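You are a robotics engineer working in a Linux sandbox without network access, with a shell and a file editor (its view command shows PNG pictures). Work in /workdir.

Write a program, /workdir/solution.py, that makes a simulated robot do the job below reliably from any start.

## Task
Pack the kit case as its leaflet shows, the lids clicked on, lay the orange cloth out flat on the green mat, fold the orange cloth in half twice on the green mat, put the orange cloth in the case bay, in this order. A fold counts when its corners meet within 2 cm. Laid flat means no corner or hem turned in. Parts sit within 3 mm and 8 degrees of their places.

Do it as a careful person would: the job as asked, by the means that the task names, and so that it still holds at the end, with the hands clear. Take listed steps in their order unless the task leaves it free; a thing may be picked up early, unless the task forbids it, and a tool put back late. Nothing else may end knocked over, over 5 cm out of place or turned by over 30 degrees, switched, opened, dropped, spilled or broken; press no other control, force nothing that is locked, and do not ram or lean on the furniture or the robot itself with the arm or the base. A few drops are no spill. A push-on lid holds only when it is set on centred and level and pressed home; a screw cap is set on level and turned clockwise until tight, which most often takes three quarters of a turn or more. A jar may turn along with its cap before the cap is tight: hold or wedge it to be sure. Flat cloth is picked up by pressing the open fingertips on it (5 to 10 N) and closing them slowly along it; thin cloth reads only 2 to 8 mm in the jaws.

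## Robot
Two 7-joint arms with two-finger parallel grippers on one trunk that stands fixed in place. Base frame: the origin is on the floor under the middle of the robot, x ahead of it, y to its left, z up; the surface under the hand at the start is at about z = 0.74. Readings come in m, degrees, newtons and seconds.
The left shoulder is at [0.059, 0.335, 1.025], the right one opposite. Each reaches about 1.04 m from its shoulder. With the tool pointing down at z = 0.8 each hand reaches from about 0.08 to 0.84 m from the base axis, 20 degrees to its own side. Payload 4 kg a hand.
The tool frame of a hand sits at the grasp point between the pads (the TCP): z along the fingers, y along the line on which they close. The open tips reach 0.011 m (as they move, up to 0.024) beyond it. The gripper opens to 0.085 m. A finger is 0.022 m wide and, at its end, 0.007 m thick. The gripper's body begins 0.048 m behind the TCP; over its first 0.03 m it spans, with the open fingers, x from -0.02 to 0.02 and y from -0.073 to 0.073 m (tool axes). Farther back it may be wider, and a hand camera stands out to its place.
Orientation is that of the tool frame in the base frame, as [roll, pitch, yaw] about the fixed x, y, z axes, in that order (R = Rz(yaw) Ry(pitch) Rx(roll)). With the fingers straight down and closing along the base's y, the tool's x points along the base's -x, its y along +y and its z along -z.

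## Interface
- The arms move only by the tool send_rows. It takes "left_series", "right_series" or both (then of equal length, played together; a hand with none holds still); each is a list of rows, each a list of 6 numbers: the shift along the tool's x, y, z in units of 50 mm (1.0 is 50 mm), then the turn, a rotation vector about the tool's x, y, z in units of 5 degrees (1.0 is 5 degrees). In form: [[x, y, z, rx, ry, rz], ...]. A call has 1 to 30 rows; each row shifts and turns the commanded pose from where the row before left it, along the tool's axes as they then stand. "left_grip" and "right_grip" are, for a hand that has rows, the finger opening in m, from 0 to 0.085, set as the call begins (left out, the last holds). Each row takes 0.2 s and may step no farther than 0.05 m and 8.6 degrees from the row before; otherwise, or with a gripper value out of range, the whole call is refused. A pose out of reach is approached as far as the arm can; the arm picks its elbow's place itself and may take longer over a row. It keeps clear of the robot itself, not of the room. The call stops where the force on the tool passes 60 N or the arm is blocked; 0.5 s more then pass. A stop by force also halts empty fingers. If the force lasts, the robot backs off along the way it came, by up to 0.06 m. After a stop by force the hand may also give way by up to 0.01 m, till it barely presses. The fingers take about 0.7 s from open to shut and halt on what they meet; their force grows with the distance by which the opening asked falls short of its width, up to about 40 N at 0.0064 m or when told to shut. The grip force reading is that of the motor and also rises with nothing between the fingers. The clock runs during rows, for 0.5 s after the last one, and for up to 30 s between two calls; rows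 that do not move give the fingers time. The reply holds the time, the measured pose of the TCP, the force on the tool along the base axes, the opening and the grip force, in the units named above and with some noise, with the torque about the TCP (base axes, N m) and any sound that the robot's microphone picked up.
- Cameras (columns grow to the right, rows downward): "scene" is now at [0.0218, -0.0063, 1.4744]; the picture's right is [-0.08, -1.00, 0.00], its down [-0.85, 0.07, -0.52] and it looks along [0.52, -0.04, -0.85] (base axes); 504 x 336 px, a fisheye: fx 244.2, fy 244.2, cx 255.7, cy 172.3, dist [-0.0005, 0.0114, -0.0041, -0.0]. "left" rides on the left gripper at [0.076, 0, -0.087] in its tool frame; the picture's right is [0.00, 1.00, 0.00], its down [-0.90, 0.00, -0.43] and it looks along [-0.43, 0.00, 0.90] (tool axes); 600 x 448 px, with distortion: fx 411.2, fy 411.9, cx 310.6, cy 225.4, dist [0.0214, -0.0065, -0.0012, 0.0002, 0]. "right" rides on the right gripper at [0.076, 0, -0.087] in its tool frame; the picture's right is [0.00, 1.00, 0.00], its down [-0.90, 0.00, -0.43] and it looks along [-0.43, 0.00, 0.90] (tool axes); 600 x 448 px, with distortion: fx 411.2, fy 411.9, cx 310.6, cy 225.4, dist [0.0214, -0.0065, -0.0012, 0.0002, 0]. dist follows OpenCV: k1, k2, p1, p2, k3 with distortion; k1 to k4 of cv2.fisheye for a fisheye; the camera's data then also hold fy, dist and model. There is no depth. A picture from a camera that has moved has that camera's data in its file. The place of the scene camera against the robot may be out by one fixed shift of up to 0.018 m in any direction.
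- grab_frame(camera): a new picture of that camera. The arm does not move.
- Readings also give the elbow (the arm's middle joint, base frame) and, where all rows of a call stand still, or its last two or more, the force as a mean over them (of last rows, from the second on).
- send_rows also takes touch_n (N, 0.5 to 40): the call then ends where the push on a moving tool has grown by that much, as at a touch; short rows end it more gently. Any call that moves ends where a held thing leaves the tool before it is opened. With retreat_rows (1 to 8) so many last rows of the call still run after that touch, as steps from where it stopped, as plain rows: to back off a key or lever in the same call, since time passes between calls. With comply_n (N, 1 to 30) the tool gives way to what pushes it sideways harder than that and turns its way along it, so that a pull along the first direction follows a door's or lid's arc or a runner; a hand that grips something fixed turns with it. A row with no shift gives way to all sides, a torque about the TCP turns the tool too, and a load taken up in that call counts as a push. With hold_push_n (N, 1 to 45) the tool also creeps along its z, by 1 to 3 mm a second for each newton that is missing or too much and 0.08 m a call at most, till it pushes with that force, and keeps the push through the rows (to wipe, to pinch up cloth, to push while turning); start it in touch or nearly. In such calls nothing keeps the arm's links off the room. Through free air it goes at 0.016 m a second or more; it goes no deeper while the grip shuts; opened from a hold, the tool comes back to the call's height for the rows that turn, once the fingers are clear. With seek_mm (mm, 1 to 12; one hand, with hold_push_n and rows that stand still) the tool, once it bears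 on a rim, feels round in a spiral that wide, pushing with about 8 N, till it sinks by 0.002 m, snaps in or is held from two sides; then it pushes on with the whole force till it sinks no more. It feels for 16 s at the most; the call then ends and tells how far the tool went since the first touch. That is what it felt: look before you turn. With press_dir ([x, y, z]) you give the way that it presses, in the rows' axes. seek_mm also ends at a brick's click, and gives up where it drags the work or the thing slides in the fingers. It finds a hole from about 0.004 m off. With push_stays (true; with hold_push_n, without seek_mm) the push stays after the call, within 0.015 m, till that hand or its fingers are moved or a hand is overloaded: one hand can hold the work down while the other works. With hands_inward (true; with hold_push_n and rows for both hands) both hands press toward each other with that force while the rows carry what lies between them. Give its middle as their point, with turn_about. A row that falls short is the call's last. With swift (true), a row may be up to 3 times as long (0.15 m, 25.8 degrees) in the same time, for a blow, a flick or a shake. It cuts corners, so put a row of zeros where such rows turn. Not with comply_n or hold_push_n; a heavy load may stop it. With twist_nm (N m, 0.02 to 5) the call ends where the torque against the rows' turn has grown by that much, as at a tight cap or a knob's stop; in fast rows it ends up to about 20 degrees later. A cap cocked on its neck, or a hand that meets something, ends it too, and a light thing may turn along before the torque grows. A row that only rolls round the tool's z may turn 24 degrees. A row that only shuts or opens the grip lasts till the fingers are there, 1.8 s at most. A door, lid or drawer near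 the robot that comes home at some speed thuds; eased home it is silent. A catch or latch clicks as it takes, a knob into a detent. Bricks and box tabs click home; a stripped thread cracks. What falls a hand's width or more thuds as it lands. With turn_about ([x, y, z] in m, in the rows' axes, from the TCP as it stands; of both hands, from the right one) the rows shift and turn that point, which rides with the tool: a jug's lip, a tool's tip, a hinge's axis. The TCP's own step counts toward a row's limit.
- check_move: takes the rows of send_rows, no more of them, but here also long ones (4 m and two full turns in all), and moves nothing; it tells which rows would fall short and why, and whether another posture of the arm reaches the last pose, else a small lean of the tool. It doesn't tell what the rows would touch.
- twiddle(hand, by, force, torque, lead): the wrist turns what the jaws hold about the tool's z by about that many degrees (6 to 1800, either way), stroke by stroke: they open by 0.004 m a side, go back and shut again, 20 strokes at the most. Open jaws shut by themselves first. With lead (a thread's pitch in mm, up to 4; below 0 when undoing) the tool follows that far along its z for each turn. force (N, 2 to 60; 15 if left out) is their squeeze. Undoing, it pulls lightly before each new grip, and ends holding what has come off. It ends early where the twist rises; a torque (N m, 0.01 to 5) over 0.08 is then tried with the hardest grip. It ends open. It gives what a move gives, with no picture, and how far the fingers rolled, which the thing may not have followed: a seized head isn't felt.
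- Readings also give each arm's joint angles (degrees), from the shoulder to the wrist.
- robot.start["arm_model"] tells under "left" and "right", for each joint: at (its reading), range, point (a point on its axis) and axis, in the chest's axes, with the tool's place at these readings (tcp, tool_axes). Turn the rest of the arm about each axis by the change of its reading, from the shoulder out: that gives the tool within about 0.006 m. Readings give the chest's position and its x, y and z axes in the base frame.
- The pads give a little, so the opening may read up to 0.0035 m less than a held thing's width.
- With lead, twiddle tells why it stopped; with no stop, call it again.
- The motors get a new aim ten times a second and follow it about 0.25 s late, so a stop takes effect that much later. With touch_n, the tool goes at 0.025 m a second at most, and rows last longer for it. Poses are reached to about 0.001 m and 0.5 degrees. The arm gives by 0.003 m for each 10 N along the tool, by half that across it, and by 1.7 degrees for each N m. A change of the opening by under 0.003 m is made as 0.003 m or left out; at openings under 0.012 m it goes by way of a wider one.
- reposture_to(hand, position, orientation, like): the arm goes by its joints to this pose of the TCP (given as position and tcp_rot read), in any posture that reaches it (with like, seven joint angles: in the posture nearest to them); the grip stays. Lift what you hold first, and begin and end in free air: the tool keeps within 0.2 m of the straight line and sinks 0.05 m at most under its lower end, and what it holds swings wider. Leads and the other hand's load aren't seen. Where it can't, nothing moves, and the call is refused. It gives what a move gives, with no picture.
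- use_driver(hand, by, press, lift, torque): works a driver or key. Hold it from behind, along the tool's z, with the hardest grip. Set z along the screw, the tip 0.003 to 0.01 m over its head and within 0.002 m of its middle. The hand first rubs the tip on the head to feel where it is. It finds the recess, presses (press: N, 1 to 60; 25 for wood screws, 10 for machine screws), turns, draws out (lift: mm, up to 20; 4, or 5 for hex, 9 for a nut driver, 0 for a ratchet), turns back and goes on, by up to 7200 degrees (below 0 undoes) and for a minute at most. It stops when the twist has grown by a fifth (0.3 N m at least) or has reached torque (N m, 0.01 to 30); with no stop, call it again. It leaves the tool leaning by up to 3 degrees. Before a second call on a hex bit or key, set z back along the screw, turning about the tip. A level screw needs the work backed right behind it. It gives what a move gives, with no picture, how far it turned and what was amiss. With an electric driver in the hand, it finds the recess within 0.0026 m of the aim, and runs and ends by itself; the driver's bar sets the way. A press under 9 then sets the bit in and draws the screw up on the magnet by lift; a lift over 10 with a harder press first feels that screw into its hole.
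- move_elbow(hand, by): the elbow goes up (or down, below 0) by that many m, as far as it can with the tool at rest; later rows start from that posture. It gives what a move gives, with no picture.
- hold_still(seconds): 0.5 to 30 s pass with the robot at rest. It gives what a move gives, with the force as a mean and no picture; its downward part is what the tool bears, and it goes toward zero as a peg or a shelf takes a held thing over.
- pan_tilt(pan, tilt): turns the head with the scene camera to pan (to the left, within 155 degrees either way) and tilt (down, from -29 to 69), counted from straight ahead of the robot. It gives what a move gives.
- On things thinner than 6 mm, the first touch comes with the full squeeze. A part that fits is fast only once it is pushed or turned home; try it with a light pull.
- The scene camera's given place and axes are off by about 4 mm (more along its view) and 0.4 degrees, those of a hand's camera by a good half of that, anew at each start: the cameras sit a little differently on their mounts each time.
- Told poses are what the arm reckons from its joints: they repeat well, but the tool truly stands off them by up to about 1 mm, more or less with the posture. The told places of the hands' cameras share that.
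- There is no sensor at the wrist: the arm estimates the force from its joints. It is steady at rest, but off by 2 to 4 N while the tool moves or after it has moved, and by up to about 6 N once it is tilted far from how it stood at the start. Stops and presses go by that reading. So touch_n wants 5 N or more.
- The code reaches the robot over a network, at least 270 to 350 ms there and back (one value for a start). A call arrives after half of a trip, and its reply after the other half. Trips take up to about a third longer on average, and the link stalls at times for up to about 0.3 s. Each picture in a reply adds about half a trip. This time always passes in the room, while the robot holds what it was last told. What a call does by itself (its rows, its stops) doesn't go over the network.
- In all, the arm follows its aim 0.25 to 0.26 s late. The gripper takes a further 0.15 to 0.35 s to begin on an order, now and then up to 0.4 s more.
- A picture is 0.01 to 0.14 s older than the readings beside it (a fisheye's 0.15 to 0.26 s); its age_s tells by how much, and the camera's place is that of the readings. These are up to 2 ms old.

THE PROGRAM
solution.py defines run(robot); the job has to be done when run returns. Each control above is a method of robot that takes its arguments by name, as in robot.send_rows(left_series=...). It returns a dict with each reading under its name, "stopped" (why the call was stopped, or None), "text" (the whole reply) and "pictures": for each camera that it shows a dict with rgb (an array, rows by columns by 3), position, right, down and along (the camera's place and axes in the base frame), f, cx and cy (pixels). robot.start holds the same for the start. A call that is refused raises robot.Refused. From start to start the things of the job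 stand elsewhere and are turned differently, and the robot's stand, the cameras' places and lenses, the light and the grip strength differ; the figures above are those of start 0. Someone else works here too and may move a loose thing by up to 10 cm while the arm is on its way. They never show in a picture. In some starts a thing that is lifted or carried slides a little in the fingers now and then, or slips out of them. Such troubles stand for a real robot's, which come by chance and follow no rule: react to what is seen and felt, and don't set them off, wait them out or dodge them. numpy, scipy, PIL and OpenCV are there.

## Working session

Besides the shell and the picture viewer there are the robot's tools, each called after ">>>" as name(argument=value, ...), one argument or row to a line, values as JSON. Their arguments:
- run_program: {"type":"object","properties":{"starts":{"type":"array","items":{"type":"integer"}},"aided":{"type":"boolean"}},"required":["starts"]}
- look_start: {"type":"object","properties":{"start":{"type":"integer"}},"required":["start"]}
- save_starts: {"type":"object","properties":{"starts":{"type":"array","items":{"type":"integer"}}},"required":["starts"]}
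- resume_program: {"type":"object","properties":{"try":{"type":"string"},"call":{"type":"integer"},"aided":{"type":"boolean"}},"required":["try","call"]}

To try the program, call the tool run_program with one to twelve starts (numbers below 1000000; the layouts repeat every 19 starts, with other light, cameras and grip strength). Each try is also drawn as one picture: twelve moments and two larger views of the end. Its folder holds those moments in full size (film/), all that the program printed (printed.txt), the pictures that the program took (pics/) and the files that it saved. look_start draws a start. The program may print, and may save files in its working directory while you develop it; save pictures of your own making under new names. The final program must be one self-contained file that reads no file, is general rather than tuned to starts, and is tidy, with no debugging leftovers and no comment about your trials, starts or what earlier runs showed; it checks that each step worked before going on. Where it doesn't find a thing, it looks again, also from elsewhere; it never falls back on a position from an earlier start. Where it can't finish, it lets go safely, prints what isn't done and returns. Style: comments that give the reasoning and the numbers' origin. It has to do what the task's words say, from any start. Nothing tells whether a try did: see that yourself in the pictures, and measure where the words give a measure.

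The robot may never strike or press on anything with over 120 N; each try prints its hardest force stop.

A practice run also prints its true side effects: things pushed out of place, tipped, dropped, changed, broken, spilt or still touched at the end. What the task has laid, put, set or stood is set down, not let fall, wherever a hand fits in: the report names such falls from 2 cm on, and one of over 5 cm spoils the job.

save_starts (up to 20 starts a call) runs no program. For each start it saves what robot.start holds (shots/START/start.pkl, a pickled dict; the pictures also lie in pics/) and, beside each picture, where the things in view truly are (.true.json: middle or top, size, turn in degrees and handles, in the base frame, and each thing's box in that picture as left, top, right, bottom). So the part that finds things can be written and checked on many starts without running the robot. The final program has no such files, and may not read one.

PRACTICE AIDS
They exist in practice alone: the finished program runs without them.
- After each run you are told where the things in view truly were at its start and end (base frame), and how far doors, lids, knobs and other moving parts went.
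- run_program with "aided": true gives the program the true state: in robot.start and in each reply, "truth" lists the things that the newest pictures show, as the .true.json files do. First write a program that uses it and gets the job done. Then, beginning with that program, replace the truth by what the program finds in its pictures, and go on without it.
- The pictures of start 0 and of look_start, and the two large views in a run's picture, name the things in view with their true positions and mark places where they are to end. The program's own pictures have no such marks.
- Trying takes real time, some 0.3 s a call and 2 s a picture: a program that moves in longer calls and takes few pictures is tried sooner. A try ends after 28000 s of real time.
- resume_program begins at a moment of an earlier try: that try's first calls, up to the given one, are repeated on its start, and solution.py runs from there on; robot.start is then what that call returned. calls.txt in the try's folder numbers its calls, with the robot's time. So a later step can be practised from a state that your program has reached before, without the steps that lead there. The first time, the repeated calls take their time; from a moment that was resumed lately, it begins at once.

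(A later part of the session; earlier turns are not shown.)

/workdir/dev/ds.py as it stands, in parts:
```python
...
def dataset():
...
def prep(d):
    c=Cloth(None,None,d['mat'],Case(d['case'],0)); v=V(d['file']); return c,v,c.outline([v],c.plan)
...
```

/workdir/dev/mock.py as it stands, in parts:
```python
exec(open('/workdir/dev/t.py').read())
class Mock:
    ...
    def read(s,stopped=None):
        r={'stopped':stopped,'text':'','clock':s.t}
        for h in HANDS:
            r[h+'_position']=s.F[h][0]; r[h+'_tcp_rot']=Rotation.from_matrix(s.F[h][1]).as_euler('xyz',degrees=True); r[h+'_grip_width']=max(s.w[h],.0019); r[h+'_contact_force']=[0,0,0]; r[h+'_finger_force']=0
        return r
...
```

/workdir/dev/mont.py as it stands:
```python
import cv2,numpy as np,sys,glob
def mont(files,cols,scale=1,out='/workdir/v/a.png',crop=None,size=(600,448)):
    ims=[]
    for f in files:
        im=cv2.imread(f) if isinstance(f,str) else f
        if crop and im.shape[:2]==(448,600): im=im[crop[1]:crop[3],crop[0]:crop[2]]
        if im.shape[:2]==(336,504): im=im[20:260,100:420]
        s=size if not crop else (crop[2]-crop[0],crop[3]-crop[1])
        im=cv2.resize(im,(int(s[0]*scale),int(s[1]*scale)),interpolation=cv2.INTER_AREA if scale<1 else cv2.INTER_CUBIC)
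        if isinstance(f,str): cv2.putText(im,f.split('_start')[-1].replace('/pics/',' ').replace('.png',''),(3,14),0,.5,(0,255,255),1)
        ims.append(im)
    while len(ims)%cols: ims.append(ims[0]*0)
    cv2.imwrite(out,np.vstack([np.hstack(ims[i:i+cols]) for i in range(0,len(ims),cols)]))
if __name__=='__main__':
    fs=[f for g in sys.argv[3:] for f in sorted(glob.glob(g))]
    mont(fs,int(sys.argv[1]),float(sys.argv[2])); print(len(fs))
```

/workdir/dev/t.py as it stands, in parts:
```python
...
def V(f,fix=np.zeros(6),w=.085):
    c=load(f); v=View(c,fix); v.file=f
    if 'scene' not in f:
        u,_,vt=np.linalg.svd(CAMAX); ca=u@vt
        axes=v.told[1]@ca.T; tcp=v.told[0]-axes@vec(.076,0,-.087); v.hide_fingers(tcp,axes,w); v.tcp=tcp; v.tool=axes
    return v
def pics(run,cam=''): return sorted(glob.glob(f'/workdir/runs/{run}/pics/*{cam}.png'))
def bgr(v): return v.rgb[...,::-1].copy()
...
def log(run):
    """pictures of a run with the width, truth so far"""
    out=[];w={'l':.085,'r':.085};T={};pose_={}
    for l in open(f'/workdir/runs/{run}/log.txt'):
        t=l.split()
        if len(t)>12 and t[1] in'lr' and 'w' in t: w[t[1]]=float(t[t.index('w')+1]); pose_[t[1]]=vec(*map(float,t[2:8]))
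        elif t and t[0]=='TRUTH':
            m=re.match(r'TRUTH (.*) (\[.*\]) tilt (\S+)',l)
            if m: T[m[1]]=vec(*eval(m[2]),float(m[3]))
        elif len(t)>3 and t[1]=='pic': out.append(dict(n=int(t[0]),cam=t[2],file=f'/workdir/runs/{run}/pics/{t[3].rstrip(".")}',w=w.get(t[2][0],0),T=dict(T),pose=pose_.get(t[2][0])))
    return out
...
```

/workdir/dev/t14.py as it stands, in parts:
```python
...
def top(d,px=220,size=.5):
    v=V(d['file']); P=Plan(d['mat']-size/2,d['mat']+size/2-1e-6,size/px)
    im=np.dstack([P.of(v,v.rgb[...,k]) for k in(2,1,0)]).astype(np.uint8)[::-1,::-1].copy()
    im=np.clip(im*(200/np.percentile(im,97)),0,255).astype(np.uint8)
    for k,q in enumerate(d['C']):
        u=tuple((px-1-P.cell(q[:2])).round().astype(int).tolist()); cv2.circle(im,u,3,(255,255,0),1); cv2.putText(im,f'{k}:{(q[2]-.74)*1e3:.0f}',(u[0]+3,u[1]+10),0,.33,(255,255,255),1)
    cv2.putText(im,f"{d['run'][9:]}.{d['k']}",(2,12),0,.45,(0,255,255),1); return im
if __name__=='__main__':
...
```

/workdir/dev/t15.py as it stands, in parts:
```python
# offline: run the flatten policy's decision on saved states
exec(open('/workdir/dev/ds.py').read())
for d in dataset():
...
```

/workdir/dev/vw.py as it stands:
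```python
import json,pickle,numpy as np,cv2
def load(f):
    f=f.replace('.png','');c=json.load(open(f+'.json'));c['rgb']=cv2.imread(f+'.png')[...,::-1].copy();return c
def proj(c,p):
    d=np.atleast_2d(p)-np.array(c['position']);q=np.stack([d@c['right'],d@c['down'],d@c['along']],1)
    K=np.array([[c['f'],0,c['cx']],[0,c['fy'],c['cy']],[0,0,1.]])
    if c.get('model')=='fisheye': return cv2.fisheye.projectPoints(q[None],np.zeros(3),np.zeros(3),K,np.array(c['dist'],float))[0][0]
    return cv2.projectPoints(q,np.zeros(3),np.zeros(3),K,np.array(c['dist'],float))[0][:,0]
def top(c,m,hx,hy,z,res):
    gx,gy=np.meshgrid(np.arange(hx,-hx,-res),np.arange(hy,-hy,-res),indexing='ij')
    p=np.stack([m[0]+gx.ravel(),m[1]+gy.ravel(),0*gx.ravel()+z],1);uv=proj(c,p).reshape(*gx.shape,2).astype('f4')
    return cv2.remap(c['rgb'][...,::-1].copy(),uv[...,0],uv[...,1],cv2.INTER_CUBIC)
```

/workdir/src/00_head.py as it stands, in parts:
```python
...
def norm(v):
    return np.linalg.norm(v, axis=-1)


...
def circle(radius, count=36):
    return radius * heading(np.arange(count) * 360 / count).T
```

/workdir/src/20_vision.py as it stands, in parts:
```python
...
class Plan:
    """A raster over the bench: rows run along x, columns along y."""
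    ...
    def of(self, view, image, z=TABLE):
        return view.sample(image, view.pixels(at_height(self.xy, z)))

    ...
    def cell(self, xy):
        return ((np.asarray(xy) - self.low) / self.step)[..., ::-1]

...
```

>>> run_program(
  starts=[57,58,60,61,62,63,65,67,68,69,71,73],
  aided=true,
)

```text
start 57: the program ran to its end; ended at 710 s after 333 calls; force stops 0; side effects: none; picture: runs/042_start57/film.png
truly, at the start (base frame, m): red parts pot middle [0.435, 0.073, 0.761], turned -96.0 degrees; yellow parts pot middle [0.439, 0.249, 0.761], turned -89.0 degrees; blue parts pot middle [0.419, 0.152, 0.761], turned -117.0 degrees; dark pusher middle [0.341, 0.055, 0.768], turned -179.0 degrees; red pot lid middle [0.346, 0.214, 0.748], turned 1.0 degrees; yellow pot lid middle [0.42, -0.093, 0.748], turned -145.0 degrees; blue pot lid middle [0.358, 0.3, 0.748], turned 106.0 degrees; orange cloth middle [0.657, -0.2, 0.758], its own corners [[0.542, -0.182, 0.741], [0.614, -0.3, 0.741], [0.774, -0.268, 0.741], [0.694, -0.141, 0.741]], 33% lying open; green mat top [0.535, -0.215, 0.74], turned -90.0 degrees; case bay top [0.621, 0.15, 0.746], turned -90.0 degrees; kit case middle [0.595, 0.15, 0.755], turned -90.0 degrees; black lock pack middle [0.495, 0.42, 0.748], turned -86.0 degrees; red lock pack middle [0.605, 0.42, 0.748], turned -93.0 degrees
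truly, at the end (base frame, m): red parts pot middle [0.507, 0.233, 0.767], turned -164.0 degrees; yellow parts pot middle [0.506, 0.174, 0.767], turned 168.0 degrees; blue parts pot middle [0.506, 0.113, 0.767], turned -176.0 degrees; dark pusher middle [0.505, 0.057, 0.774], turned -180.0 degrees; red pot lid middle [0.507, 0.233, 0.79], turned 1.0 degrees; yellow pot lid middle [0.506, 0.174, 0.79], turned -147.0 degrees; blue pot lid middle [0.506, 0.113, 0.79], turned 106.0 degrees; orange cloth middle [0.62, 0.139, 0.75], its own corners [[0.57, 0.049, 0.749], [0.565, 0.052, 0.753], [0.564, 0.05, 0.752], [0.57, 0.049, 0.75]], 26% lying open; green mat top [0.535, -0.215, 0.74], turned -90.0 degrees; case bay top [0.621, 0.149, 0.746], turned -90.0 degrees; black lock pack middle [0.495, 0.42, 0.748], turned -86.0 degrees; red lock pack middle [0.605, 0.42, 0.748], turned -93.0 degrees; brown mailer right inner wall middle [0.555, 0.521, 0.741], turned to 0.0 degrees (shut 90.0, open 0.0); brown mailer right front ear middle [0.468, 0.6, 0.741], turned to -0.0 degrees (shut 90.0, open 0.0); brown mailer right outer wall middle [0.555, 0.59, 0.741], turned to -0.0 degrees (shut 90.0, open 0.0); clear case lid middle [0.65, -0.572, 0.751], turned -90.0 degrees
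truly, parts that move: brown mailer right inner wall turns from 90 (shut) to 0 (open) degrees: 0 at the start, 0 to 0 on the way, 0 at the end; brown mailer right front ear turns from 90 (shut) to 0 (open) degrees: -0 at the start, -0 to -0 on the way, -0 at the end; brown mailer right wall top turns from 90 (shut) to 0 (open) degrees: 0 at the start, 0 to 0 on the way, 0 at the end; brown mailer right outer wall turns from 90 (shut) to 0 (open) degrees: -0 at the start, -0 to -0 on the way, -0 at the end
The kit is packed and the folded cloth lies in the bay.

start 58: the program ran to its end; ended at 722 s after 341 calls; force stops 0; side effects: none; picture: runs/042_start58/film.png
truly, at the start (base frame, m): red parts pot middle [0.459, 0.236, 0.761], turned -97.0 degrees; yellow parts pot middle [0.521, 0.317, 0.761], turned -104.0 degrees; blue parts pot middle [0.539, -0.135, 0.761], turned 137.0 degrees; dark pusher middle [0.54, 0.172, 0.768], turned 139.0 degrees; red pot lid middle [0.592, 0.362, 0.748], turned -6.0 degrees; yellow pot lid middle [0.474, 0.123, 0.748], turned -111.0 degrees; blue pot lid middle [0.44, 0.338, 0.748], turned -35.0 degrees; orange cloth middle [0.678, -0.09, 0.762], its own corners [[0.574, -0.075, 0.741], [0.667, -0.187, 0.741], [0.689, -0.153, 0.741], [0.717, 0.017, 0.741]], 26% lying open; green mat top [0.635, -0.165, 0.74], turned -90.0 degrees; case bay top [0.721, 0.2, 0.746], turned -90.0 degrees; kit case middle [0.695, 0.2, 0.755], turned -90.0 degrees; black lock pack middle [0.595, 0.47, 0.748], turned -86.0 degrees; red lock pack middle [0.705, 0.47, 0.748], turned -93.0 degrees; brown mailer right inner wall middle [0.655, 0.571, 0.741], turned to 0.0 degrees (shut 90.0, open 0.0)
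truly, at the end (base frame, m): red parts pot middle [0.607, 0.284, 0.767], turned -94.0 degrees; yellow parts pot middle [0.606, 0.223, 0.767], turned -174.0 degrees; blue parts pot middle [0.607, 0.164, 0.767], turned 57.0 degrees; dark pusher middle [0.606, 0.108, 0.774], turned 61.0 degrees; red pot lid middle [0.607, 0.284, 0.79], turned -6.0 degrees; yellow pot lid middle [0.606, 0.224, 0.79], turned -111.0 degrees; blue pot lid middle [0.607, 0.164, 0.79], turned -35.0 degrees; orange cloth middle [0.719, 0.189, 0.75], its own corners [[0.66, 0.108, 0.747], [0.659, 0.108, 0.752], [0.653, 0.108, 0.75], [0.656, 0.107, 0.749]], 26% lying open; green mat top [0.635, -0.165, 0.74], turned -90.0 degrees; case bay top [0.721, 0.2, 0.746], turned -90.0 degrees; black lock pack middle [0.595, 0.47, 0.748], turned -86.0 degrees; brown mailer right front ear middle [0.568, 0.65, 0.741], turned to -0.0 degrees (shut 90.0, open 0.0); red lock pack middle [0.705, 0.47, 0.748], turned -93.0 degrees; brown mailer right inner wall middle [0.655, 0.571, 0.741], turned to 0.0 degrees (shut 90.0, open 0.0); kit case middle [0.695, 0.2, 0.755], turned -90.0 degrees
truly, parts that move: brown mailer right inner wall turns from 90 (shut) to 0 (open) degrees: 0 at the start, 0 to 0 on the way, 0 at the end; brown mailer right front ear turns from 90 (shut) to 0 (open) degrees: -0 at the start, -0 to -0 on the way, -0 at the end; brown mailer right outer wall turns from 90 (shut) to 0 (open) degrees: -0 at the start, -0 to -0 on the way, -0 at the end
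The kit is packed and the folded cloth lies in the bay.

start 60: the program ran to its end; ended at 828 s after 403 calls; force stops 0; side effects: none; picture: runs/042_start60/film.png
truly, at the start (base frame, m): red parts pot middle [0.339, 0.167, 0.761], turned -70.0 degrees; yellow parts pot middle [0.43, 0.379, 0.761], turned 84.0 degrees; blue parts pot middle [0.43, 0.289, 0.761], turned -102.0 degrees; dark pusher middle [0.52, -0.052, 0.768], turned -13.0 degrees; red pot lid middle [0.346, 0.335, 0.748], turned -114.0 degrees; yellow pot lid middle [0.427, 0.042, 0.748], turned -30.0 degrees; blue pot lid middle [0.421, 0.156, 0.748], turned -41.0 degrees; orange cloth middle [0.583, -0.162, 0.761], its own corners [[0.492, -0.139, 0.741], [0.574, -0.257, 0.741], [0.565, -0.243, 0.743], [0.627, -0.074, 0.741]], 24% lying open; green mat top [0.535, -0.115, 0.74], turned -90.0 degrees; case bay top [0.621, 0.25, 0.746], turned -90.0 degrees; kit case middle [0.595, 0.25, 0.755], turned -90.0 degrees; black lock pack middle [0.495, 0.52, 0.748], turned -86.0 degrees; red lock pack middle [0.605, 0.52, 0.748], turned -93.0 degrees; clear case lid middle [0.65, -0.472, 0.751], turned -90.0 degrees
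truly, at the end (base frame, m): red parts pot middle [0.507, 0.333, 0.767], turned -99.0 degrees; yellow parts pot middle [0.507, 0.274, 0.767], turned 25.0 degrees; blue parts pot middle [0.506, 0.213, 0.767], turned 179.0 degrees; dark pusher middle [0.506, 0.157, 0.774], turned -12.0 degrees; red pot lid middle [0.507, 0.333, 0.79], turned -114.0 degrees; yellow pot lid middle [0.507, 0.274, 0.79], turned -29.0 degrees; blue pot lid middle [0.506, 0.213, 0.79], turned -100.0 degrees; orange cloth middle [0.617, 0.235, 0.75], its own corners [[0.557, 0.151, 0.747], [0.568, 0.142, 0.747], [0.565, 0.141, 0.749], [0.575, 0.151, 0.747]], 27% lying open; green mat top [0.535, -0.115, 0.74], turned -90.0 degrees; case bay top [0.621, 0.25, 0.746], turned -90.0 degrees; black lock pack middle [0.495, 0.52, 0.748], turned -86.0 degrees; red lock pack middle [0.605, 0.52, 0.748], turned -93.0 degrees; kit case middle [0.595, 0.25, 0.755], turned -90.0 degrees; clear case lid middle [0.65, -0.472, 0.751], turned -90.0 degrees; brown mailer right inner wall middle [0.555, 0.621, 0.741], turned to 0.0 degrees (shut 90.0, open 0.0); brown mailer right front ear middle [0.468, 0.7, 0.741], turned to -0.0 degrees (shut 90.0, open 0.0)
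truly, parts that move: brown mailer right inner wall turns from 90 (shut) to 0 (open) degrees: 0 at the start, 0 to 0 on the way, 0 at the end; brown mailer right front ear turns from 90 (shut) to 0 (open) degrees: -0 at the start, -0 to -0 on the way, -0 at the end; brown mailer right outer wall turns from 90 (shut) to 0 (open) degrees: -0 at the start, -0 to -0 on the way, -0 at the end
The kit is packed and the folded cloth lies in the bay.

start 61: the program crashed; ended at 1069 s after 497 calls; force stops 0; side effects: none; picture: runs/042_start61/film.png
truly, at the start (base frame, m): red parts pot middle [0.459, 0.19, 0.761], turned -108.0 degrees; yellow parts pot middle [0.466, 0.29, 0.761], turned -105.0 degrees; blue parts pot middle [0.456, -0.017, 0.761], turned -108.0 degrees; dark pusher middle [0.463, 0.077, 0.768], turned -17.0 degrees; red pot lid middle [0.379, 0.254, 0.748], turned -28.0 degrees; yellow pot lid middle [0.386, 0.129, 0.748], turned -156.0 degrees; blue pot lid middle [0.376, 0.056, 0.748], turned 79.0 degrees; orange cloth middle [0.66, -0.12, 0.759], its own corners [[0.573, -0.099, 0.741], [0.646, -0.211, 0.741], [0.643, -0.194, 0.743], [0.71, -0.046, 0.741]], 26% lying open; green mat top [0.585, -0.165, 0.74], turned -90.0 degrees; case bay top [0.671, 0.2, 0.746], turned -90.0 degrees; kit case middle [0.645, 0.2, 0.755], turned -90.0 degrees; black lock pack middle [0.545, 0.47, 0.748], turned -86.0 degrees; red lock pack middle [0.655, 0.47, 0.748], turned -93.0 degrees
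truly, at the end (base frame, m): red parts pot middle [0.557, 0.283, 0.767], turned -170.0 degrees; yellow parts pot middle [0.557, 0.224, 0.767], turned -165.0 degrees; blue parts pot middle [0.556, 0.163, 0.767], turned -108.0 degrees; dark pusher middle [0.556, 0.108, 0.774], turned 4.0 degrees; red pot lid middle [0.557, 0.283, 0.79], turned -28.0 degrees; yellow pot lid middle [0.557, 0.224, 0.79], turned -156.0 degrees; blue pot lid middle [0.556, 0.163, 0.79], turned 85.0 degrees; orange cloth middle [0.505, -0.098, 0.747], its own corners [[0.417, -0.168, 0.741], [0.475, -0.191, 0.757], [0.442, -0.166, 0.742], [0.437, -0.166, 0.743]], 27% lying open; green mat top [0.585, -0.165, 0.74], turned -90.0 degrees; case bay top [0.671, 0.2, 0.746], turned -90.0 degrees; black lock pack middle [0.545, 0.47, 0.748], turned -86.0 degrees; red lock pack middle [0.655, 0.47, 0.748], turned -93.0 degrees; brown mailer right inner wall middle [0.605, 0.571, 0.741], turned to 0.0 degrees (shut 90.0, open 0.0); brown mailer right front ear middle [0.518, 0.65, 0.741], turned to -0.0 degrees (shut 90.0, open 0.0); kit case middle [0.645, 0.2, 0.755], turned -90.0 degrees; brown mailer right outer wall middle [0.605, 0.64, 0.741], turned to -0.0 degrees (shut 90.0, open 0.0)
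truly, parts that move: brown mailer right inner wall turns from 90 (shut) to 0 (open) degrees: 0 at the start, 0 to 0 on the way, 0 at the end; brown mailer right front ear turns from 90 (shut) to 0 (open) degrees: -0 at the start, -0 to -0 on the way, -0 at the end; brown mailer right wall top turns from 90 (shut) to 0 (open) degrees: 0 at the start, 0 to 0 on the way, 0 at the end; brown mailer right outer wall turns from 90 (shut) to 0 (open) degrees: -0 at the start, -0 to -0 on the way, -0 at the end
dev stop

start 62: the program crashed; ended at 757 s after 364 calls; force stops 0; side effects: none; picture: runs/042_start62/film.png
truly, at the start (base frame, m): red parts pot middle [0.583, 0.152, 0.761], turned -104.0 degrees; yellow parts pot middle [0.534, 0.376, 0.761], turned -85.0 degrees; blue parts pot middle [0.524, 0.077, 0.761], turned -17.0 degrees; dark pusher middle [0.479, 0.346, 0.768], turned 2.0 degrees; red pot lid middle [0.492, 0.286, 0.748], turned -84.0 degrees; yellow pot lid middle [0.511, 0.184, 0.748], turned -67.0 degrees; blue pot lid middle [0.573, 0.295, 0.748], turned 71.0 degrees; orange cloth middle [0.77, -0.131, 0.759], its own corners [[0.653, -0.098, 0.761], [0.715, -0.223, 0.741], [0.755, -0.194, 0.741], [0.842, -0.071, 0.741]], 27% lying open; green mat top [0.685, -0.115, 0.74], turned -90.0 degrees; case bay top [0.771, 0.25, 0.746], turned -90.0 degrees; kit case middle [0.745, 0.25, 0.755], turned -90.0 degrees; black lock pack middle [0.645, 0.52, 0.748], turned -86.0 degrees
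truly, at the end (base frame, m): red parts pot middle [0.657, 0.333, 0.767], turned 177.0 degrees; yellow parts pot middle [0.657, 0.274, 0.767], turned -64.0 degrees; blue parts pot middle [0.657, 0.214, 0.767], turned -17.0 degrees; dark pusher middle [0.657, 0.158, 0.774], turned 2.0 degrees; red pot lid middle [0.657, 0.333, 0.79], turned -135.0 degrees; yellow pot lid middle [0.657, 0.274, 0.79], turned -67.0 degrees; blue pot lid middle [0.657, 0.214, 0.79], turned 1.0 degrees; orange cloth middle [0.598, -0.039, 0.746], its own corners [[0.546, -0.16, 0.741], [0.56, -0.148, 0.741], [0.495, -0.039, 0.742], [0.495, -0.047, 0.748]], 33% lying open; green mat top [0.685, -0.115, 0.74], turned -90.0 degrees; case bay top [0.771, 0.25, 0.746], turned -90.0 degrees; black lock pack middle [0.645, 0.52, 0.748], turned -86.0 degrees
truly, parts that move: brown mailer right inner wall turns from 90 (shut) to 0 (open) degrees: 0 at the start, 0 to 0 on the way, 0 at the end; brown mailer right outer wall turns from 90 (shut) to 0 (open) degrees: -0 at the start, -0 to -0 on the way, -0 at the end; brown mailer right front ear turns from 90 (shut) to 0 (open) degrees: -0 at the start, -0 to -0 on the way, -0 at the end
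dev stop

start 63: the program ran to its end; ended at 834 s after 387 calls; force stops 0; side effects: none; picture: runs/042_start63/film.png
truly, at the start (base frame, m): red parts pot middle [0.398, 0.006, 0.761], turned -145.0 degrees; yellow parts pot middle [0.391, 0.237, 0.761], turned 176.0 degrees; blue parts pot middle [0.344, 0.091, 0.761], turned 164.0 degrees; dark pusher middle [0.392, 0.162, 0.768], turned -1.0 degrees; red pot lid middle [0.389, -0.186, 0.748], turned -10.0 degrees; yellow pot lid middle [0.321, 0.017, 0.748], turned 40.0 degrees; blue pot lid middle [0.491, -0.167, 0.748], turned -27.0 degrees; orange cloth middle [0.637, -0.227, 0.763], its own corners [[0.562, -0.205, 0.741], [0.634, -0.327, 0.742], [0.649, -0.297, 0.746], [0.637, -0.131, 0.741]], 23% lying open; green mat top [0.535, -0.265, 0.74], turned -90.0 degrees; case bay top [0.621, 0.1, 0.746], turned -90.0 degrees; kit case middle [0.595, 0.1, 0.755], turned -90.0 degrees; black lock pack middle [0.495, 0.37, 0.748], turned -86.0 degrees
truly, at the end (base frame, m): red parts pot middle [0.507, 0.184, 0.767], turned 176.0 degrees; yellow parts pot middle [0.507, 0.124, 0.767], turned 176.0 degrees; blue parts pot middle [0.507, 0.064, 0.767], turned 164.0 degrees; dark pusher middle [0.506, 0.008, 0.774], turned 2.0 degrees; red pot lid middle [0.507, 0.184, 0.79], turned -10.0 degrees; yellow pot lid middle [0.507, 0.124, 0.79], turned 40.0 degrees; blue pot lid middle [0.507, 0.064, 0.79], turned -27.0 degrees; orange cloth middle [0.627, 0.093, 0.752], its own corners [[0.567, 0.007, 0.748], [0.565, 0.017, 0.748], [0.567, 0.01, 0.747], [0.565, 0.006, 0.749]], 25% lying open; green mat top [0.535, -0.265, 0.74], turned -90.0 degrees; case bay top [0.621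, 0.1, 0.746], turned -90.0 degrees; black lock pack middle [0.495, 0.37, 0.748], turned -86.0 degrees; brown mailer right front ear middle [0.468, 0.55, 0.741], turned to -0.0 degrees (shut 90.0, open 0.0); brown mailer right inner wall middle [0.555, 0.471, 0.741], turned to 0.0 degrees (shut 90.0, open 0.0); red lock pack middle [0.605, 0.37, 0.748], turned -93.0 degrees; brown mailer right outer wall middle [0.555, 0.54, 0.741], turned to -0.0 degrees (shut 90.0, open 0.0); brown mailer front wall middle [0.467, 0.66, 0.741], turned to 0.0 degrees (shut 90.0, open 0.0)
truly, parts that move: brown mailer right front ear turns from 90 (shut) to 0 (open) degrees: -0 at the start, -0 to -0 on the way, -0 at the end; brown mailer right inner wall turns from 90 (shut) to 0 (open) degrees: 0 at the start, 0 to 0 on the way, 0 at the end; brown mailer right wall top turns from 90 (shut) to 0 (open) degrees: 0 at the start, 0 to 0 on the way, 0 at the end; brown mailer right outer wall turns from 90 (shut) to 0 (open) degrees: -0 at the start, -0 to -0 on the way, -0 at the end; brown mailer front wall turns from 90 (shut) to 0 (open) degrees: 0 at the start, 0 to 0 on the way, 0 at the end
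The kit is packed and the folded cloth lies in the bay.

start 65: the program ran to its end; ended at 679 s after 322 calls; force stops 0; side effects: none; picture: runs/042_start65/film.png
truly, at the start (base frame, m): red parts pot middle [0.55, 0.191, 0.761], turned 74.0 degrees; yellow parts pot middle [0.62, 0.412, 0.761], turned -90.0 degrees; blue parts pot middle [0.57, 0.268, 0.761], turned -81.0 degrees; dark pusher middle [0.541, 0.055, 0.768], turned -33.0 degrees; red pot lid middle [0.48, 0.248, 0.748], turned -89.0 degrees; yellow pot lid middle [0.563, -0.034, 0.748], turned 91.0 degrees; blue pot lid middle [0.516, 0.36, 0.748], turned -11.0 degrees; orange cloth middle [0.766, -0.139, 0.759], its own corners [[0.676, -0.127, 0.742], [0.764, -0.216, 0.741], [0.766, -0.217, 0.747], [0.796, -0.054, 0.751]], 25% lying open; green mat top [0.685, -0.115, 0.74], turned -90.0 degrees; case bay top [0.771, 0.25, 0.746], turned -90.0 degrees; kit case middle [0.745, 0.25, 0.755], turned -90.0 degrees; black lock pack middle [0.645, 0.52, 0.748], turned -86.0 degrees
truly, at the end (base frame, m): red parts pot middle [0.657, 0.333, 0.767], turned 54.0 degrees; yellow parts pot middle [0.657, 0.274, 0.767], turned -91.0 degrees; blue parts pot middle [0.657, 0.213, 0.767], turned -140.0 degrees; dark pusher middle [0.656, 0.158, 0.774], turned -32.0 degrees; red pot lid middle [0.657, 0.333, 0.79], turned -89.0 degrees; yellow pot lid middle [0.657, 0.274, 0.79], turned 91.0 degrees; blue pot lid middle [0.657, 0.213, 0.79], turned -10.0 degrees; orange cloth middle [0.78, 0.243, 0.751], its own corners [[0.721, 0.161, 0.751], [0.74, 0.151, 0.749], [0.74, 0.151, 0.747], [0.716, 0.162, 0.752]], 26% lying open; green mat top [0.685, -0.115, 0.74],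 turned -90.0 degrees; case bay top [0.772, 0.25, 0.746], turned -90.0 degrees; black lock pack middle [0.645, 0.52, 0.748], turned -86.0 degrees
truly, parts that move: brown mailer right inner wall turns from 90 (shut) to 0 (open) degrees: 0 at the start, 0 to 0 on the way, 0 at the end; brown mailer right outer wall turns from 90 (shut) to 0 (open) degrees: -0 at the start, -0 to -0 on the way, -0 at the end; brown mailer right front ear turns from 90 (shut) to 0 (open) degrees: -0 at the start, -0 to -0 on the way, -0 at the end
The kit is packed and the folded cloth lies in the bay.

start 67: the program crashed; ended at 844 s after 396 calls; force stops 0; side effects: none; picture: runs/042_start67/film.png
truly, at the start (base frame, m): red parts pot middle [0.501, 0.344, 0.761], turned 167.0 degrees; yellow parts pot middle [0.581, 0.328, 0.761], turned -54.0 degrees; blue parts pot middle [0.531, 0.121, 0.761], turned 151.0 degrees; dark pusher middle [0.574, 0.45, 0.768], turned 124.0 degrees; red pot lid middle [0.501, 0.418, 0.748], turned 157.0 degrees; yellow pot lid middle [0.497, 0.251, 0.748], turned 17.0 degrees; blue pot lid middle [0.651, 0.46, 0.748], turned -105.0 degrees; orange cloth middle [0.694, -0.091, 0.763], its own corners [[0.611, -0.086, 0.741], [0.68, -0.179, 0.742], [0.699, -0.135, 0.758], [0.721, 0.024, 0.741]], 24% lying open; green mat top [0.685, -0.065, 0.74], turned -90.0 degrees; case bay top [0.771, 0.3, 0.746], turned -90.0 degrees; kit case middle [0.745, 0.3, 0.755], turned -90.0 degrees; black lock pack middle [0.645, 0.57, 0.748], turned -86.0 degrees; red lock pack middle [0.755, 0.57, 0.748], turned -93.0 degrees; brown mailer right inner wall middle [0.705, 0.671, 0.741], turned to 0.0 degrees (shut 90.0, open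 0.0)
truly, at the end (base frame, m): red parts pot middle [0.657, 0.384, 0.767], turned 136.0 degrees; yellow parts pot middle [0.657, 0.324, 0.767], turned -132.0 degrees; blue parts pot middle [0.657, 0.264, 0.767], turned 152.0 degrees; dark pusher middle [0.657, 0.208, 0.774], turned 124.0 degrees; red pot lid middle [0.657, 0.384, 0.79], turned 167.0 degrees; yellow pot lid middle [0.657, 0.324, 0.79], turned 17.0 degrees; blue pot lid middle [0.657, 0.264, 0.79], turned -135.0 degrees; orange cloth middle [0.623, 0.009, 0.744], its own corners [[0.762, 0.015, 0.741], [0.544, -0.116, 0.742], [0.539, -0.123, 0.742], [0.767, -0.011, 0.753]], 49% lying open; green mat top [0.685, -0.065, 0.74], turned -90.0 degrees; case bay top [0.771, 0.3, 0.746], turned -90.0 degrees; black lock pack middle [0.645, 0.57, 0.748], turned -86.0 degrees; kit case middle [0.745, 0.3, 0.755], turned -90.0 degrees
truly, parts that move: brown mailer right inner wall turns from 90 (shut) to 0 (open) degrees: 0 at the start, 0 to 0 on the way, 0 at the end; brown mailer right front ear turns from 90 (shut) to 0 (open) degrees: -0 at the start, -0 to -0 on the way, -0 at the end; brown mailer right outer wall turns from 90 (shut) to 0 (open) degrees: -0 at the start, -0 to -0 on the way, -0 at the end
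dev stop

start 68: the program ran to its end; ended at 1085 s after 497 calls; force stops 0; side effects: none; picture: runs/042_start68/film.png
truly, at the start (base frame, m): red parts pot middle [0.528, 0.214, 0.761], turned 57.0 degrees; yellow parts pot middle [0.546, 0.348, 0.761], turned -93.0 degrees; blue parts pot middle [0.58, 0.284, 0.761], turned -90.0 degrees; dark pusher middle [0.566, 0.15, 0.768], turned 63.0 degrees; red pot lid middle [0.47, 0.31, 0.748], turned -169.0 degrees; yellow pot lid middle [0.526, 0.033, 0.748], turned 76.0 degrees; blue pot lid middle [0.473, 0.395, 0.748], turned -108.0 degrees; orange cloth middle [0.778, -0.089, 0.761], its own corners [[0.681, -0.073, 0.759], [0.744, -0.186, 0.742], [0.75, -0.146, 0.745], [0.816, 0.002, 0.741]], 22% lying open; green mat top [0.685, -0.115, 0.74], turned -90.0 degrees; case bay top [0.771, 0.25, 0.746], turned -90.0 degrees; kit case middle [0.745, 0.25, 0.755], turned -90.0 degrees; black lock pack middle [0.645, 0.52, 0.748], turned -86.0 degrees
truly, at the end (base frame, m): red parts pot middle [0.658, 0.335, 0.767], turned 56.0 degrees; yellow parts pot middle [0.657, 0.274, 0.767], turned -161.0 degrees; blue parts pot middle [0.657, 0.214, 0.767], turned -159.0 degrees; dark pusher middle [0.657, 0.158, 0.774], turned 23.0 degrees; red pot lid middle [0.658, 0.335, 0.79], turned -169.0 degrees; yellow pot lid middle [0.657, 0.274, 0.79], turned 79.0 degrees; blue pot lid middle [0.657, 0.214, 0.79], turned -108.0 degrees; orange cloth middle [0.752, 0.277, 0.758], its own corners [[0.709, 0.159, 0.749], [0.722, 0.175, 0.76], [0.706, 0.338, 0.799], [0.686, 0.313, 0.812]], 31% lying open; green mat top [0.685, -0.115, 0.74], turned -90.0 degrees; case bay top [0.772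, 0.25, 0.746], turned -90.0 degrees; black lock pack middle [0.645, 0.52, 0.748], turned -86.0 degrees
truly, parts that move: brown mailer right inner wall turns from 90 (shut) to 0 (open) degrees: 0 at the start, 0 to 0 on the way, 0 at the end; brown mailer right outer wall turns from 90 (shut) to 0 (open) degrees: -0 at the start, -0 to -0 on the way, -0 at the end; brown mailer right front ear turns from 90 (shut) to 0 (open) degrees: -0 at the start, -0 to -0 on the way, -0 at the end
The kit is packed and the folded cloth lies in the bay.

start 69: the program crashed; ended at 650 s after 310 calls; force stops 0; side effects: none; picture: runs/042_start69/film.png
truly, at the start (base frame, m): red parts pot middle [0.515, -0.069, 0.761], turned 163.0 degrees; yellow parts pot middle [0.485, 0.364, 0.761], turned -93.0 degrees; blue parts pot middle [0.405, 0.301, 0.761], turned -139.0 degrees; dark pusher middle [0.442, 0.18, 0.768], turned -107.0 degrees; red pot lid middle [0.398, 0.119, 0.748], turned 85.0 degrees; yellow pot lid middle [0.553, 0.049, 0.748], turned 6.0 degrees; blue pot lid middle [0.381, 0.383, 0.748], turned 134.0 degrees; orange cloth middle [0.686, -0.128, 0.762], its own corners [[0.603, -0.095, 0.747], [0.662, -0.218, 0.742], [0.692, -0.195, 0.741], [0.711, -0.036, 0.742]], 23% lying open; green mat top [0.585, -0.115, 0.74], turned -90.0 degrees; case bay top [0.671, 0.25, 0.746], turned -90.0 degrees; kit case middle [0.645, 0.25, 0.755], turned -90.0 degrees; black lock pack middle [0.545, 0.52, 0.748], turned -86.0 degrees; red lock pack middle [0.655, 0.52, 0.748], turned -93.0 degrees
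truly, at the end (base frame, m): red parts pot middle [0.557, 0.334, 0.767], turned 162.0 degrees; yellow parts pot middle [0.557, 0.273, 0.767], turned -176.0 degrees; blue parts pot middle [0.557, 0.214, 0.767], turned -132.0 degrees; dark pusher middle [0.556, 0.158, 0.774], turned -107.0 degrees; red pot lid middle [0.557, 0.334, 0.79], turned 85.0 degrees; yellow pot lid middle [0.557, 0.273, 0.79], turned 6.0 degrees; blue pot lid middle [0.557, 0.214, 0.79], turned 135.0 degrees; orange cloth middle [0.488, -0.044, 0.746], its own corners [[0.441, -0.144, 0.742], [0.45, -0.145, 0.741], [0.376, -0.048, 0.748], [0.376, -0.061, 0.743]], 32% lying open; green mat top [0.585, -0.115, 0.74], turned -90.0 degrees; case bay top [0.671, 0.25, 0.746], turned -90.0 degrees; black lock pack middle [0.545, 0.52, 0.748], turned -86.0 degrees; kit case middle [0.645, 0.25, 0.755], turned -90.0 degrees; red lock pack middle [0.655, 0.52, 0.748], turned -93.0 degrees; brown mailer right inner wall middle [0.605, 0.621, 0.741], turned to 0.0 degrees (shut 90.0, open 0.0); brown mailer right front ear middle [0.518, 0.7, 0.741], turned to -0.0 degrees (shut 90.0, open 0.0)
truly, parts that move: brown mailer right inner wall turns from 90 (shut) to 0 (open) degrees: 0 at the start, 0 to 0 on the way, 0 at the end; brown mailer right front ear turns from 90 (shut) to 0 (open) degrees: -0 at the start, -0 to -0 on the way, -0 at the end; brown mailer right outer wall turns from 90 (shut) to 0 (open) degrees: -0 at the start, -0 to -0 on the way, -0 at the end
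dev stop

start 71: the program crashed; ended at 737 s after 340 calls; force stops 0; side effects: none; picture: runs/042_start71/film.png
truly, at the start (base frame, m): red parts pot middle [0.546, 0.016, 0.761], turned 26.0 degrees; yellow parts pot middle [0.515, 0.383, 0.761], turned 28.0 degrees; blue parts pot middle [0.488, 0.189, 0.761], turned -4.0 degrees; dark pusher middle [0.514, 0.112, 0.768], turned -163.0 degrees; red pot lid middle [0.513, 0.291, 0.748], turned -97.0 degrees; yellow pot lid middle [0.443, 0.102, 0.748], turned 98.0 degrees; blue pot lid middle [0.443, 0.263, 0.748], turned 155.0 degrees; orange cloth middle [0.706, -0.116, 0.756], its own corners [[0.621, -0.074, 0.741], [0.638, -0.213, 0.741], [0.804, -0.212, 0.741], [0.744, -0.051, 0.741]], 38% lying open; green mat top [0.635, -0.115, 0.74], turned -90.0 degrees; case bay top [0.721, 0.25, 0.746], turned -90.0 degrees; kit case middle [0.695, 0.25, 0.755], turned -90.0 degrees; black lock pack middle [0.595, 0.52, 0.748], turned -86.0 degrees; red lock pack middle [0.705, 0.52, 0.748], turned -93.0 degrees; brown mailer right inner wall middle [0.655, 0.621, 0.741], turned to 0.0 degrees (shut 90.0, open 0.0); blue lock pack middle [0.815, 0.52, 0.748], turned -88.0 degrees
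truly, at the end (base frame, m): red parts pot middle [0.607, 0.334, 0.767], turned 25.0 degrees; yellow parts pot middle [0.607, 0.274, 0.767], turned 9.0 degrees; blue parts pot middle [0.607, 0.214, 0.767], turned -3.0 degrees; dark pusher middle [0.607, 0.158, 0.774], turned -153.0 degrees; red pot lid middle [0.607, 0.334, 0.79], turned -169.0 degrees; yellow pot lid middle [0.607, 0.274, 0.79], turned 47.0 degrees; blue pot lid middle [0.607, 0.214, 0.79], turned 154.0 degrees; orange cloth middle [0.559, -0.055, 0.745], its own corners [[0.493, -0.121, 0.741], [0.492, -0.142, 0.741], [0.487, -0.146, 0.743], [0.503, -0.126, 0.741]], 27% lying open; green mat top [0.635, -0.115, 0.74], turned -90.0 degrees; case bay top [0.722, 0.25, 0.746], turned -90.0 degrees; black lock pack middle [0.595, 0.52, 0.748], turned -86.0 degrees; kit case middle [0.696, 0.25, 0.755], turned -90.0 degrees; red lock pack middle [0.705, 0.52, 0.748], turned -93.0 degrees; brown mailer right inner wall middle [0.655, 0.621, 0.741], turned to 0.0 degrees (shut 90.0, open 0.0); brown mailer right front ear middle [0.568, 0.7, 0.741], turned to -0.0 degrees (shut 90.0, open 0.0)
truly, parts that move: brown mailer right inner wall turns from 90 (shut) to 0 (open) degrees: 0 at the start, 0 to 0 on the way, 0 at the end; brown mailer right front ear turns from 90 (shut) to 0 (open) degrees: -0 at the start, -0 to -0 on the way, -0 at the end; brown mailer right outer wall turns from 90 (shut) to 0 (open) degrees: -0 at the start, -0 to -0 on the way, -0 at the end
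dev stop

start 73: the program crashed; ended at 623 s after 296 calls; force stops 0; side effects: none; picture: runs/042_start73/film.png
truly, at the start (base frame, m): red parts pot middle [0.418, 0.069, 0.761], turned -151.0 degrees; yellow parts pot middle [0.426, 0.285, 0.761], turned -107.0 degrees; blue parts pot middle [0.341, 0.042, 0.761], turned -133.0 degrees; dark pusher middle [0.381, -0.141, 0.768], turned -29.0 degrees; red pot lid middle [0.409, 0.162, 0.748], turned -96.0 degrees; yellow pot lid middle [0.331, 0.185, 0.748], turned -166.0 degrees; blue pot lid middle [0.347, 0.278, 0.748], turned -87.0 degrees; orange cloth middle [0.598, -0.152, 0.764], its own corners [[0.536, -0.119, 0.742], [0.585, -0.244, 0.741], [0.595, -0.187, 0.751], [0.615, -0.056, 0.741]], 22% lying open; green mat top [0.535, -0.215, 0.74], turned -90.0 degrees; case bay top [0.621, 0.15, 0.746], turned -90.0 degrees; kit case middle [0.595, 0.15, 0.755], turned -90.0 degrees; black lock pack middle [0.495, 0.42, 0.748], turned -86.0 degrees; red lock pack middle [0.605, 0.42, 0.748], turned -93.0 degrees; clear case lid middle [0.65, -0.572, 0.751], turned -90.0 degrees
truly, at the end (base frame, m): red parts pot middle [0.508, 0.236, 0.767], turned 149.0 degrees; yellow parts pot middle [0.508, 0.176, 0.767], turned -160.0 degrees; blue parts pot middle [0.506, 0.115, 0.767], turned -132.0 degrees; dark pusher middle [0.506, 0.06, 0.774], turned -29.0 degrees; red pot lid middle [0.508, 0.236, 0.79], turned -147.0 degrees; yellow pot lid middle [0.508, 0.176, 0.79], turned 174.0 degrees; blue pot lid middle [0.506, 0.115, 0.79], turned -87.0 degrees; orange cloth middle [0.452, -0.16, 0.745], its own corners [[0.399, -0.257, 0.745], [0.401, -0.242, 0.741], [0.368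, -0.224, 0.742], [0.397, -0.248, 0.741]], 28% lying open; green mat top [0.535, -0.215, 0.74], turned -90.0 degrees; case bay top [0.622, 0.151, 0.746], turned -91.0 degrees; black lock pack middle [0.495, 0.42, 0.748], turned -86.0 degrees; red lock pack middle [0.605, 0.42, 0.748], turned -93.0 degrees; brown mailer right inner wall middle [0.555, 0.521, 0.741], turned to 0.0 degrees (shut 90.0, open 0.0); brown mailer right front ear middle [0.468, 0.6, 0.741], turned to -0.0 degrees (shut 90.0, open 0.0); brown mailer right outer wall middle [0.555, 0.59, 0.741], turned to -0.0 degrees (shut 90.0, open 0.0); kit case middle [0.596, 0.151, 0.755], turned -91.0 degrees
truly, parts that move: brown mailer right inner wall turns from 90 (shut) to 0 (open) degrees: 0 at the start, 0 to 0 on the way, 0 at the end; brown mailer right front ear turns from 90 (shut) to 0 (open) degrees: -0 at the start, -0 to -0 on the way, -0 at the end; brown mailer right wall top turns from 90 (shut) to 0 (open) degrees: 0 at the start, 0 to 0 on the way, 0 at the end; brown mailer right outer wall turns from 90 (shut) to 0 (open) degrees: -0 at the start, -0 to -0 on the way, -0 at the end
dev stop
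```

```bash
cd /workdir && cp -r src src_042
cat > dev/sum.py <<'E'
# dev/sum.py RUNPREFIX : one line per start: the steps, and the true corner gaps after the folds
exec(open('/workdir/dev/t.py').read())
def steps(run):
    out=[];C=None;ev=[];n=0;k=0;base=0
    for l in open(f'/workdir/runs/{run}/log.txt'):
        w=l.split()
        if not w: continue
        if w[0].isdigit(): n=int(w[0])
        if len(w)>3 and w[1]=='pic' and '[[' in l: C=np.array(eval(l[l.index('[['):l.index(']]')+2])); op=float(l[l.index(']]')+3:].split()[0])
        if w[0] in('SHEET','BAY'):
            d=lambda i,j:norm(C[i]-C[j])*1e3
            s=f'{float(w[1]):.2f}' if w[0]=='SHEET' else 'BAY'
            if op<.36 and k and w[0]=='BAY' or max(d(0,3),d(1,2))<60 and d(0,1)<150 and k: s=f'[{n}:{s} F2 {max(d(i,j) for i in range(4) for j in range(4)):.0f}]'
            elif max(d(0,3),d(1,2))<60 and k: s=f'[{n}:{s} F1 {d(0,3):.0f},{d(1,2):.0f}]'
            elif op>.95: s=f'[{n}:{s} z{(C[:,2].max()-.74)*1e3:.0f} f{float(l.split()[-1])*1e3:.0f}]'
            out.append(s); k+=1
        if w[0]=='SPAN': out.append(f'LAY{float(w[1])*1e3:.0f}')
        if w[0]=='STEP': out.append(w[1])
        if "'push_stays'" in l: out.append('stroke')
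        if w[0] in('TROUBLE','END','REFUSED'): out.append(f'<{n}:{l.strip()[8:70]}>')
        if w[0]=='PRESS': out.append(l.strip())
    return ' '.join(out)
for run in sorted(os.listdir('/workdir/runs')):
    if any(run.startswith(a) for a in sys.argv[1:]): print(run[9:],steps(run))
E
python dev/sum.py 042
```

```text
57 0.30 LAY161 0.71 0.71 0.71 0.71 0.88 0.88 [263:1.01 z4 f4] [274:1.01 z4 f3] [292:0.51 F1 3,8] [309:0.27 F2 26] [332:BAY F2 7]
58 0.25 LAY119 0.55 0.54 0.55 0.55 0.70 0.68 [273:1.01 z1 f4] [284:1.01 z1 f4] [300:0.52 F1 4,7] [317:0.26 F2 19] [340:BAY F2 8]
60 0.24 <186:the left hand did not get its corner> 0.26 LAY128 0.51 0.52 0.54 0.54 0.83 0.87 [294:1.00 z2 f7] stroke [308:0.98 z4 f7] [319:0.98 z3 f8] stroke 0.96 [344:1.01 z3 f3] [362:0.52 F1 9,7] [379:0.26 F2 25] [402:BAY F2 18]
61 0.25 LAY136 0.22 LAY194 0.30 LAY196 0.21 <244:the left hand did not get its corner> 0.21 <258:the left hand did not get its corner> 0.21 LAY148 0.38 <300:the left hand did not get its corner> 0.34 LAY288 0.61 0.63 0.73 0.72 [382:0.99 z9 f13] stroke [396:0.97 z8 f5] 0.88 0.90 0.94 [447:0.99 z7 f8] stroke [459:0.97 z7 f7] [478:0.52 F1 16,27] [497:0.26 F2 64]
62 0.26 <169:the left hand did not get its corner> 0.29 <175:the right hand did not get its corner> 0.29 <189:the left hand did not get its corner> 0.33 LAY134 0.66 0.68 0.79 0.79 [269:1.00 z1 f9] stroke [281:0.97 z1 f8] stroke 0.94 0.92 [317:0.98 z1 f12] stroke [329:0.98 z1 f6] [345:0.55 F1 28,48] 0.32
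63 0.22 LAY142 0.45 LAY285 0.60 0.65 0.66 0.72 0.73 0.72 0.72 0.73 0.73 0.74 [326:1.01 z1 f5] [344:0.51 F1 9,5] [363:0.24 F2 25] [386:BAY F2 11]
65 0.25 LAY178 0.39 LAY208 0.76 0.79 0.89 0.90 [265:1.00 z1 f5] [281:0.51 F1 12,4] [298:0.26 F2 24] [321:BAY F2 27]
67 0.24 LAY126 0.43 <200:stopped in row 15 (right hand): the held thing left the tool; > 0.22 LAY136 0.32 LAY295 0.50 LAY256 0.75 0.74 0.79 0.80 [339:1.00 z4 f12] stroke 0.96 stroke [367:0.97 z17 f8] [378:0.98 z15 f9] [396:0.48 F1 29,9]
68 0.21 LAY122 0.30 LAY121 0.29 LAY195 0.55 0.71 0.80 0.82 [285:0.96 z18 f22] 0.95 [309:0.96 z16 f16] [320:0.98 z16 f18] [333:0.97 z16 f19] [344:0.97 z16 f19] [358:0.99 z15 f10] stroke [370:0.98 z23 f9] [383:0.98 z22 f8] stroke 0.96 0.96 [422:0.99 z20 f10] stroke [434:0.98 z23 f6] [453:0.49 F1 10,17] [473:0.26 F2 32] [496:BAY F2 186]
69 <58:the yellow pot is not in the jaws> 0.22 <193:stopped in row 14 (left hand): the arm was blocked; the comman> 0.46 LAY152 0.73 0.74 0.75 0.75 [273:1.01 z10 f4] [288:0.51 F1 6,11] 0.31
71 0.37 <183:the left hand did not get its corner> 0.44 LAY195 0.64 0.65 0.66 0.66 0.78 0.78 [294:1.01 z10 f3] [305:1.01 z10 f3] [321:0.52 F1 13,7] [340:0.27 F2 26]
73 <107:the yellow lid is not in the jaws> 0.21 LAY114 0.80 0.91 [231:0.96 z6 f17] [242:0.99 z5 f9] [256:1.01 z5 f4] [274:0.51 F1 7,5] [296:0.28 F2 45]
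```

```bash
cd /workdir && cat > dev/t16.py <<'E'
# dev/t16.py cols px size run:k ... : top-down crops round the cloth at SHEET state k (negative from the end; a:b ranges)
exec(open('/workdir/dev/ds.py').read())
def top(d,px,size):
    v=V(d['file']); mid=prep(d)[2].middle; P=Plan(mid-size/2,mid+size/2-1e-6,size/px)
    im=np.dstack([P.of(v,v.rgb[...,k]) for k in(2,1,0)]).astype(np.uint8)[::-1,::-1].copy()
    im=np.clip(im*(225/np.percentile(im,97)),0,255).astype(np.uint8)
    for k,q in enumerate(d['C']):
        u=tuple((px-1-P.cell(q[:2])).round().astype(int).tolist()); cv2.circle(im,u,2,(255,255,0),1); cv2.putText(im,f'{k}',(u[0]+3,u[1]+10),0,.33,(255,255,255),1)
    cv2.putText(im,f"{d['run'][9:]}.{d['k']}",(2,12),0,.45,(0,255,255),1); return im
D=dataset(); ims=[]; px=int(sys.argv[2])
for a in sys.argv[4:]:
    r,k=a.split('/'); L=[d for d in D if d['run'].startswith(r.split('_')[0]) and d['run'].endswith('start'+r.split('_')[1])]
    for d in eval(f'L[{k}]') if ':' in k else [L[int(i)] for i in k.split(',')]: ims.append(top(d,px,float(sys.argv[3])))
mont(ims,int(sys.argv[1]),1,size=(px,px))
E
python dev/t16.py 6 240 .33 042_{57,58,60,61,62,63,65,68,69,71,73}/-2: 042_67/-1
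```

```text
(no output)
```

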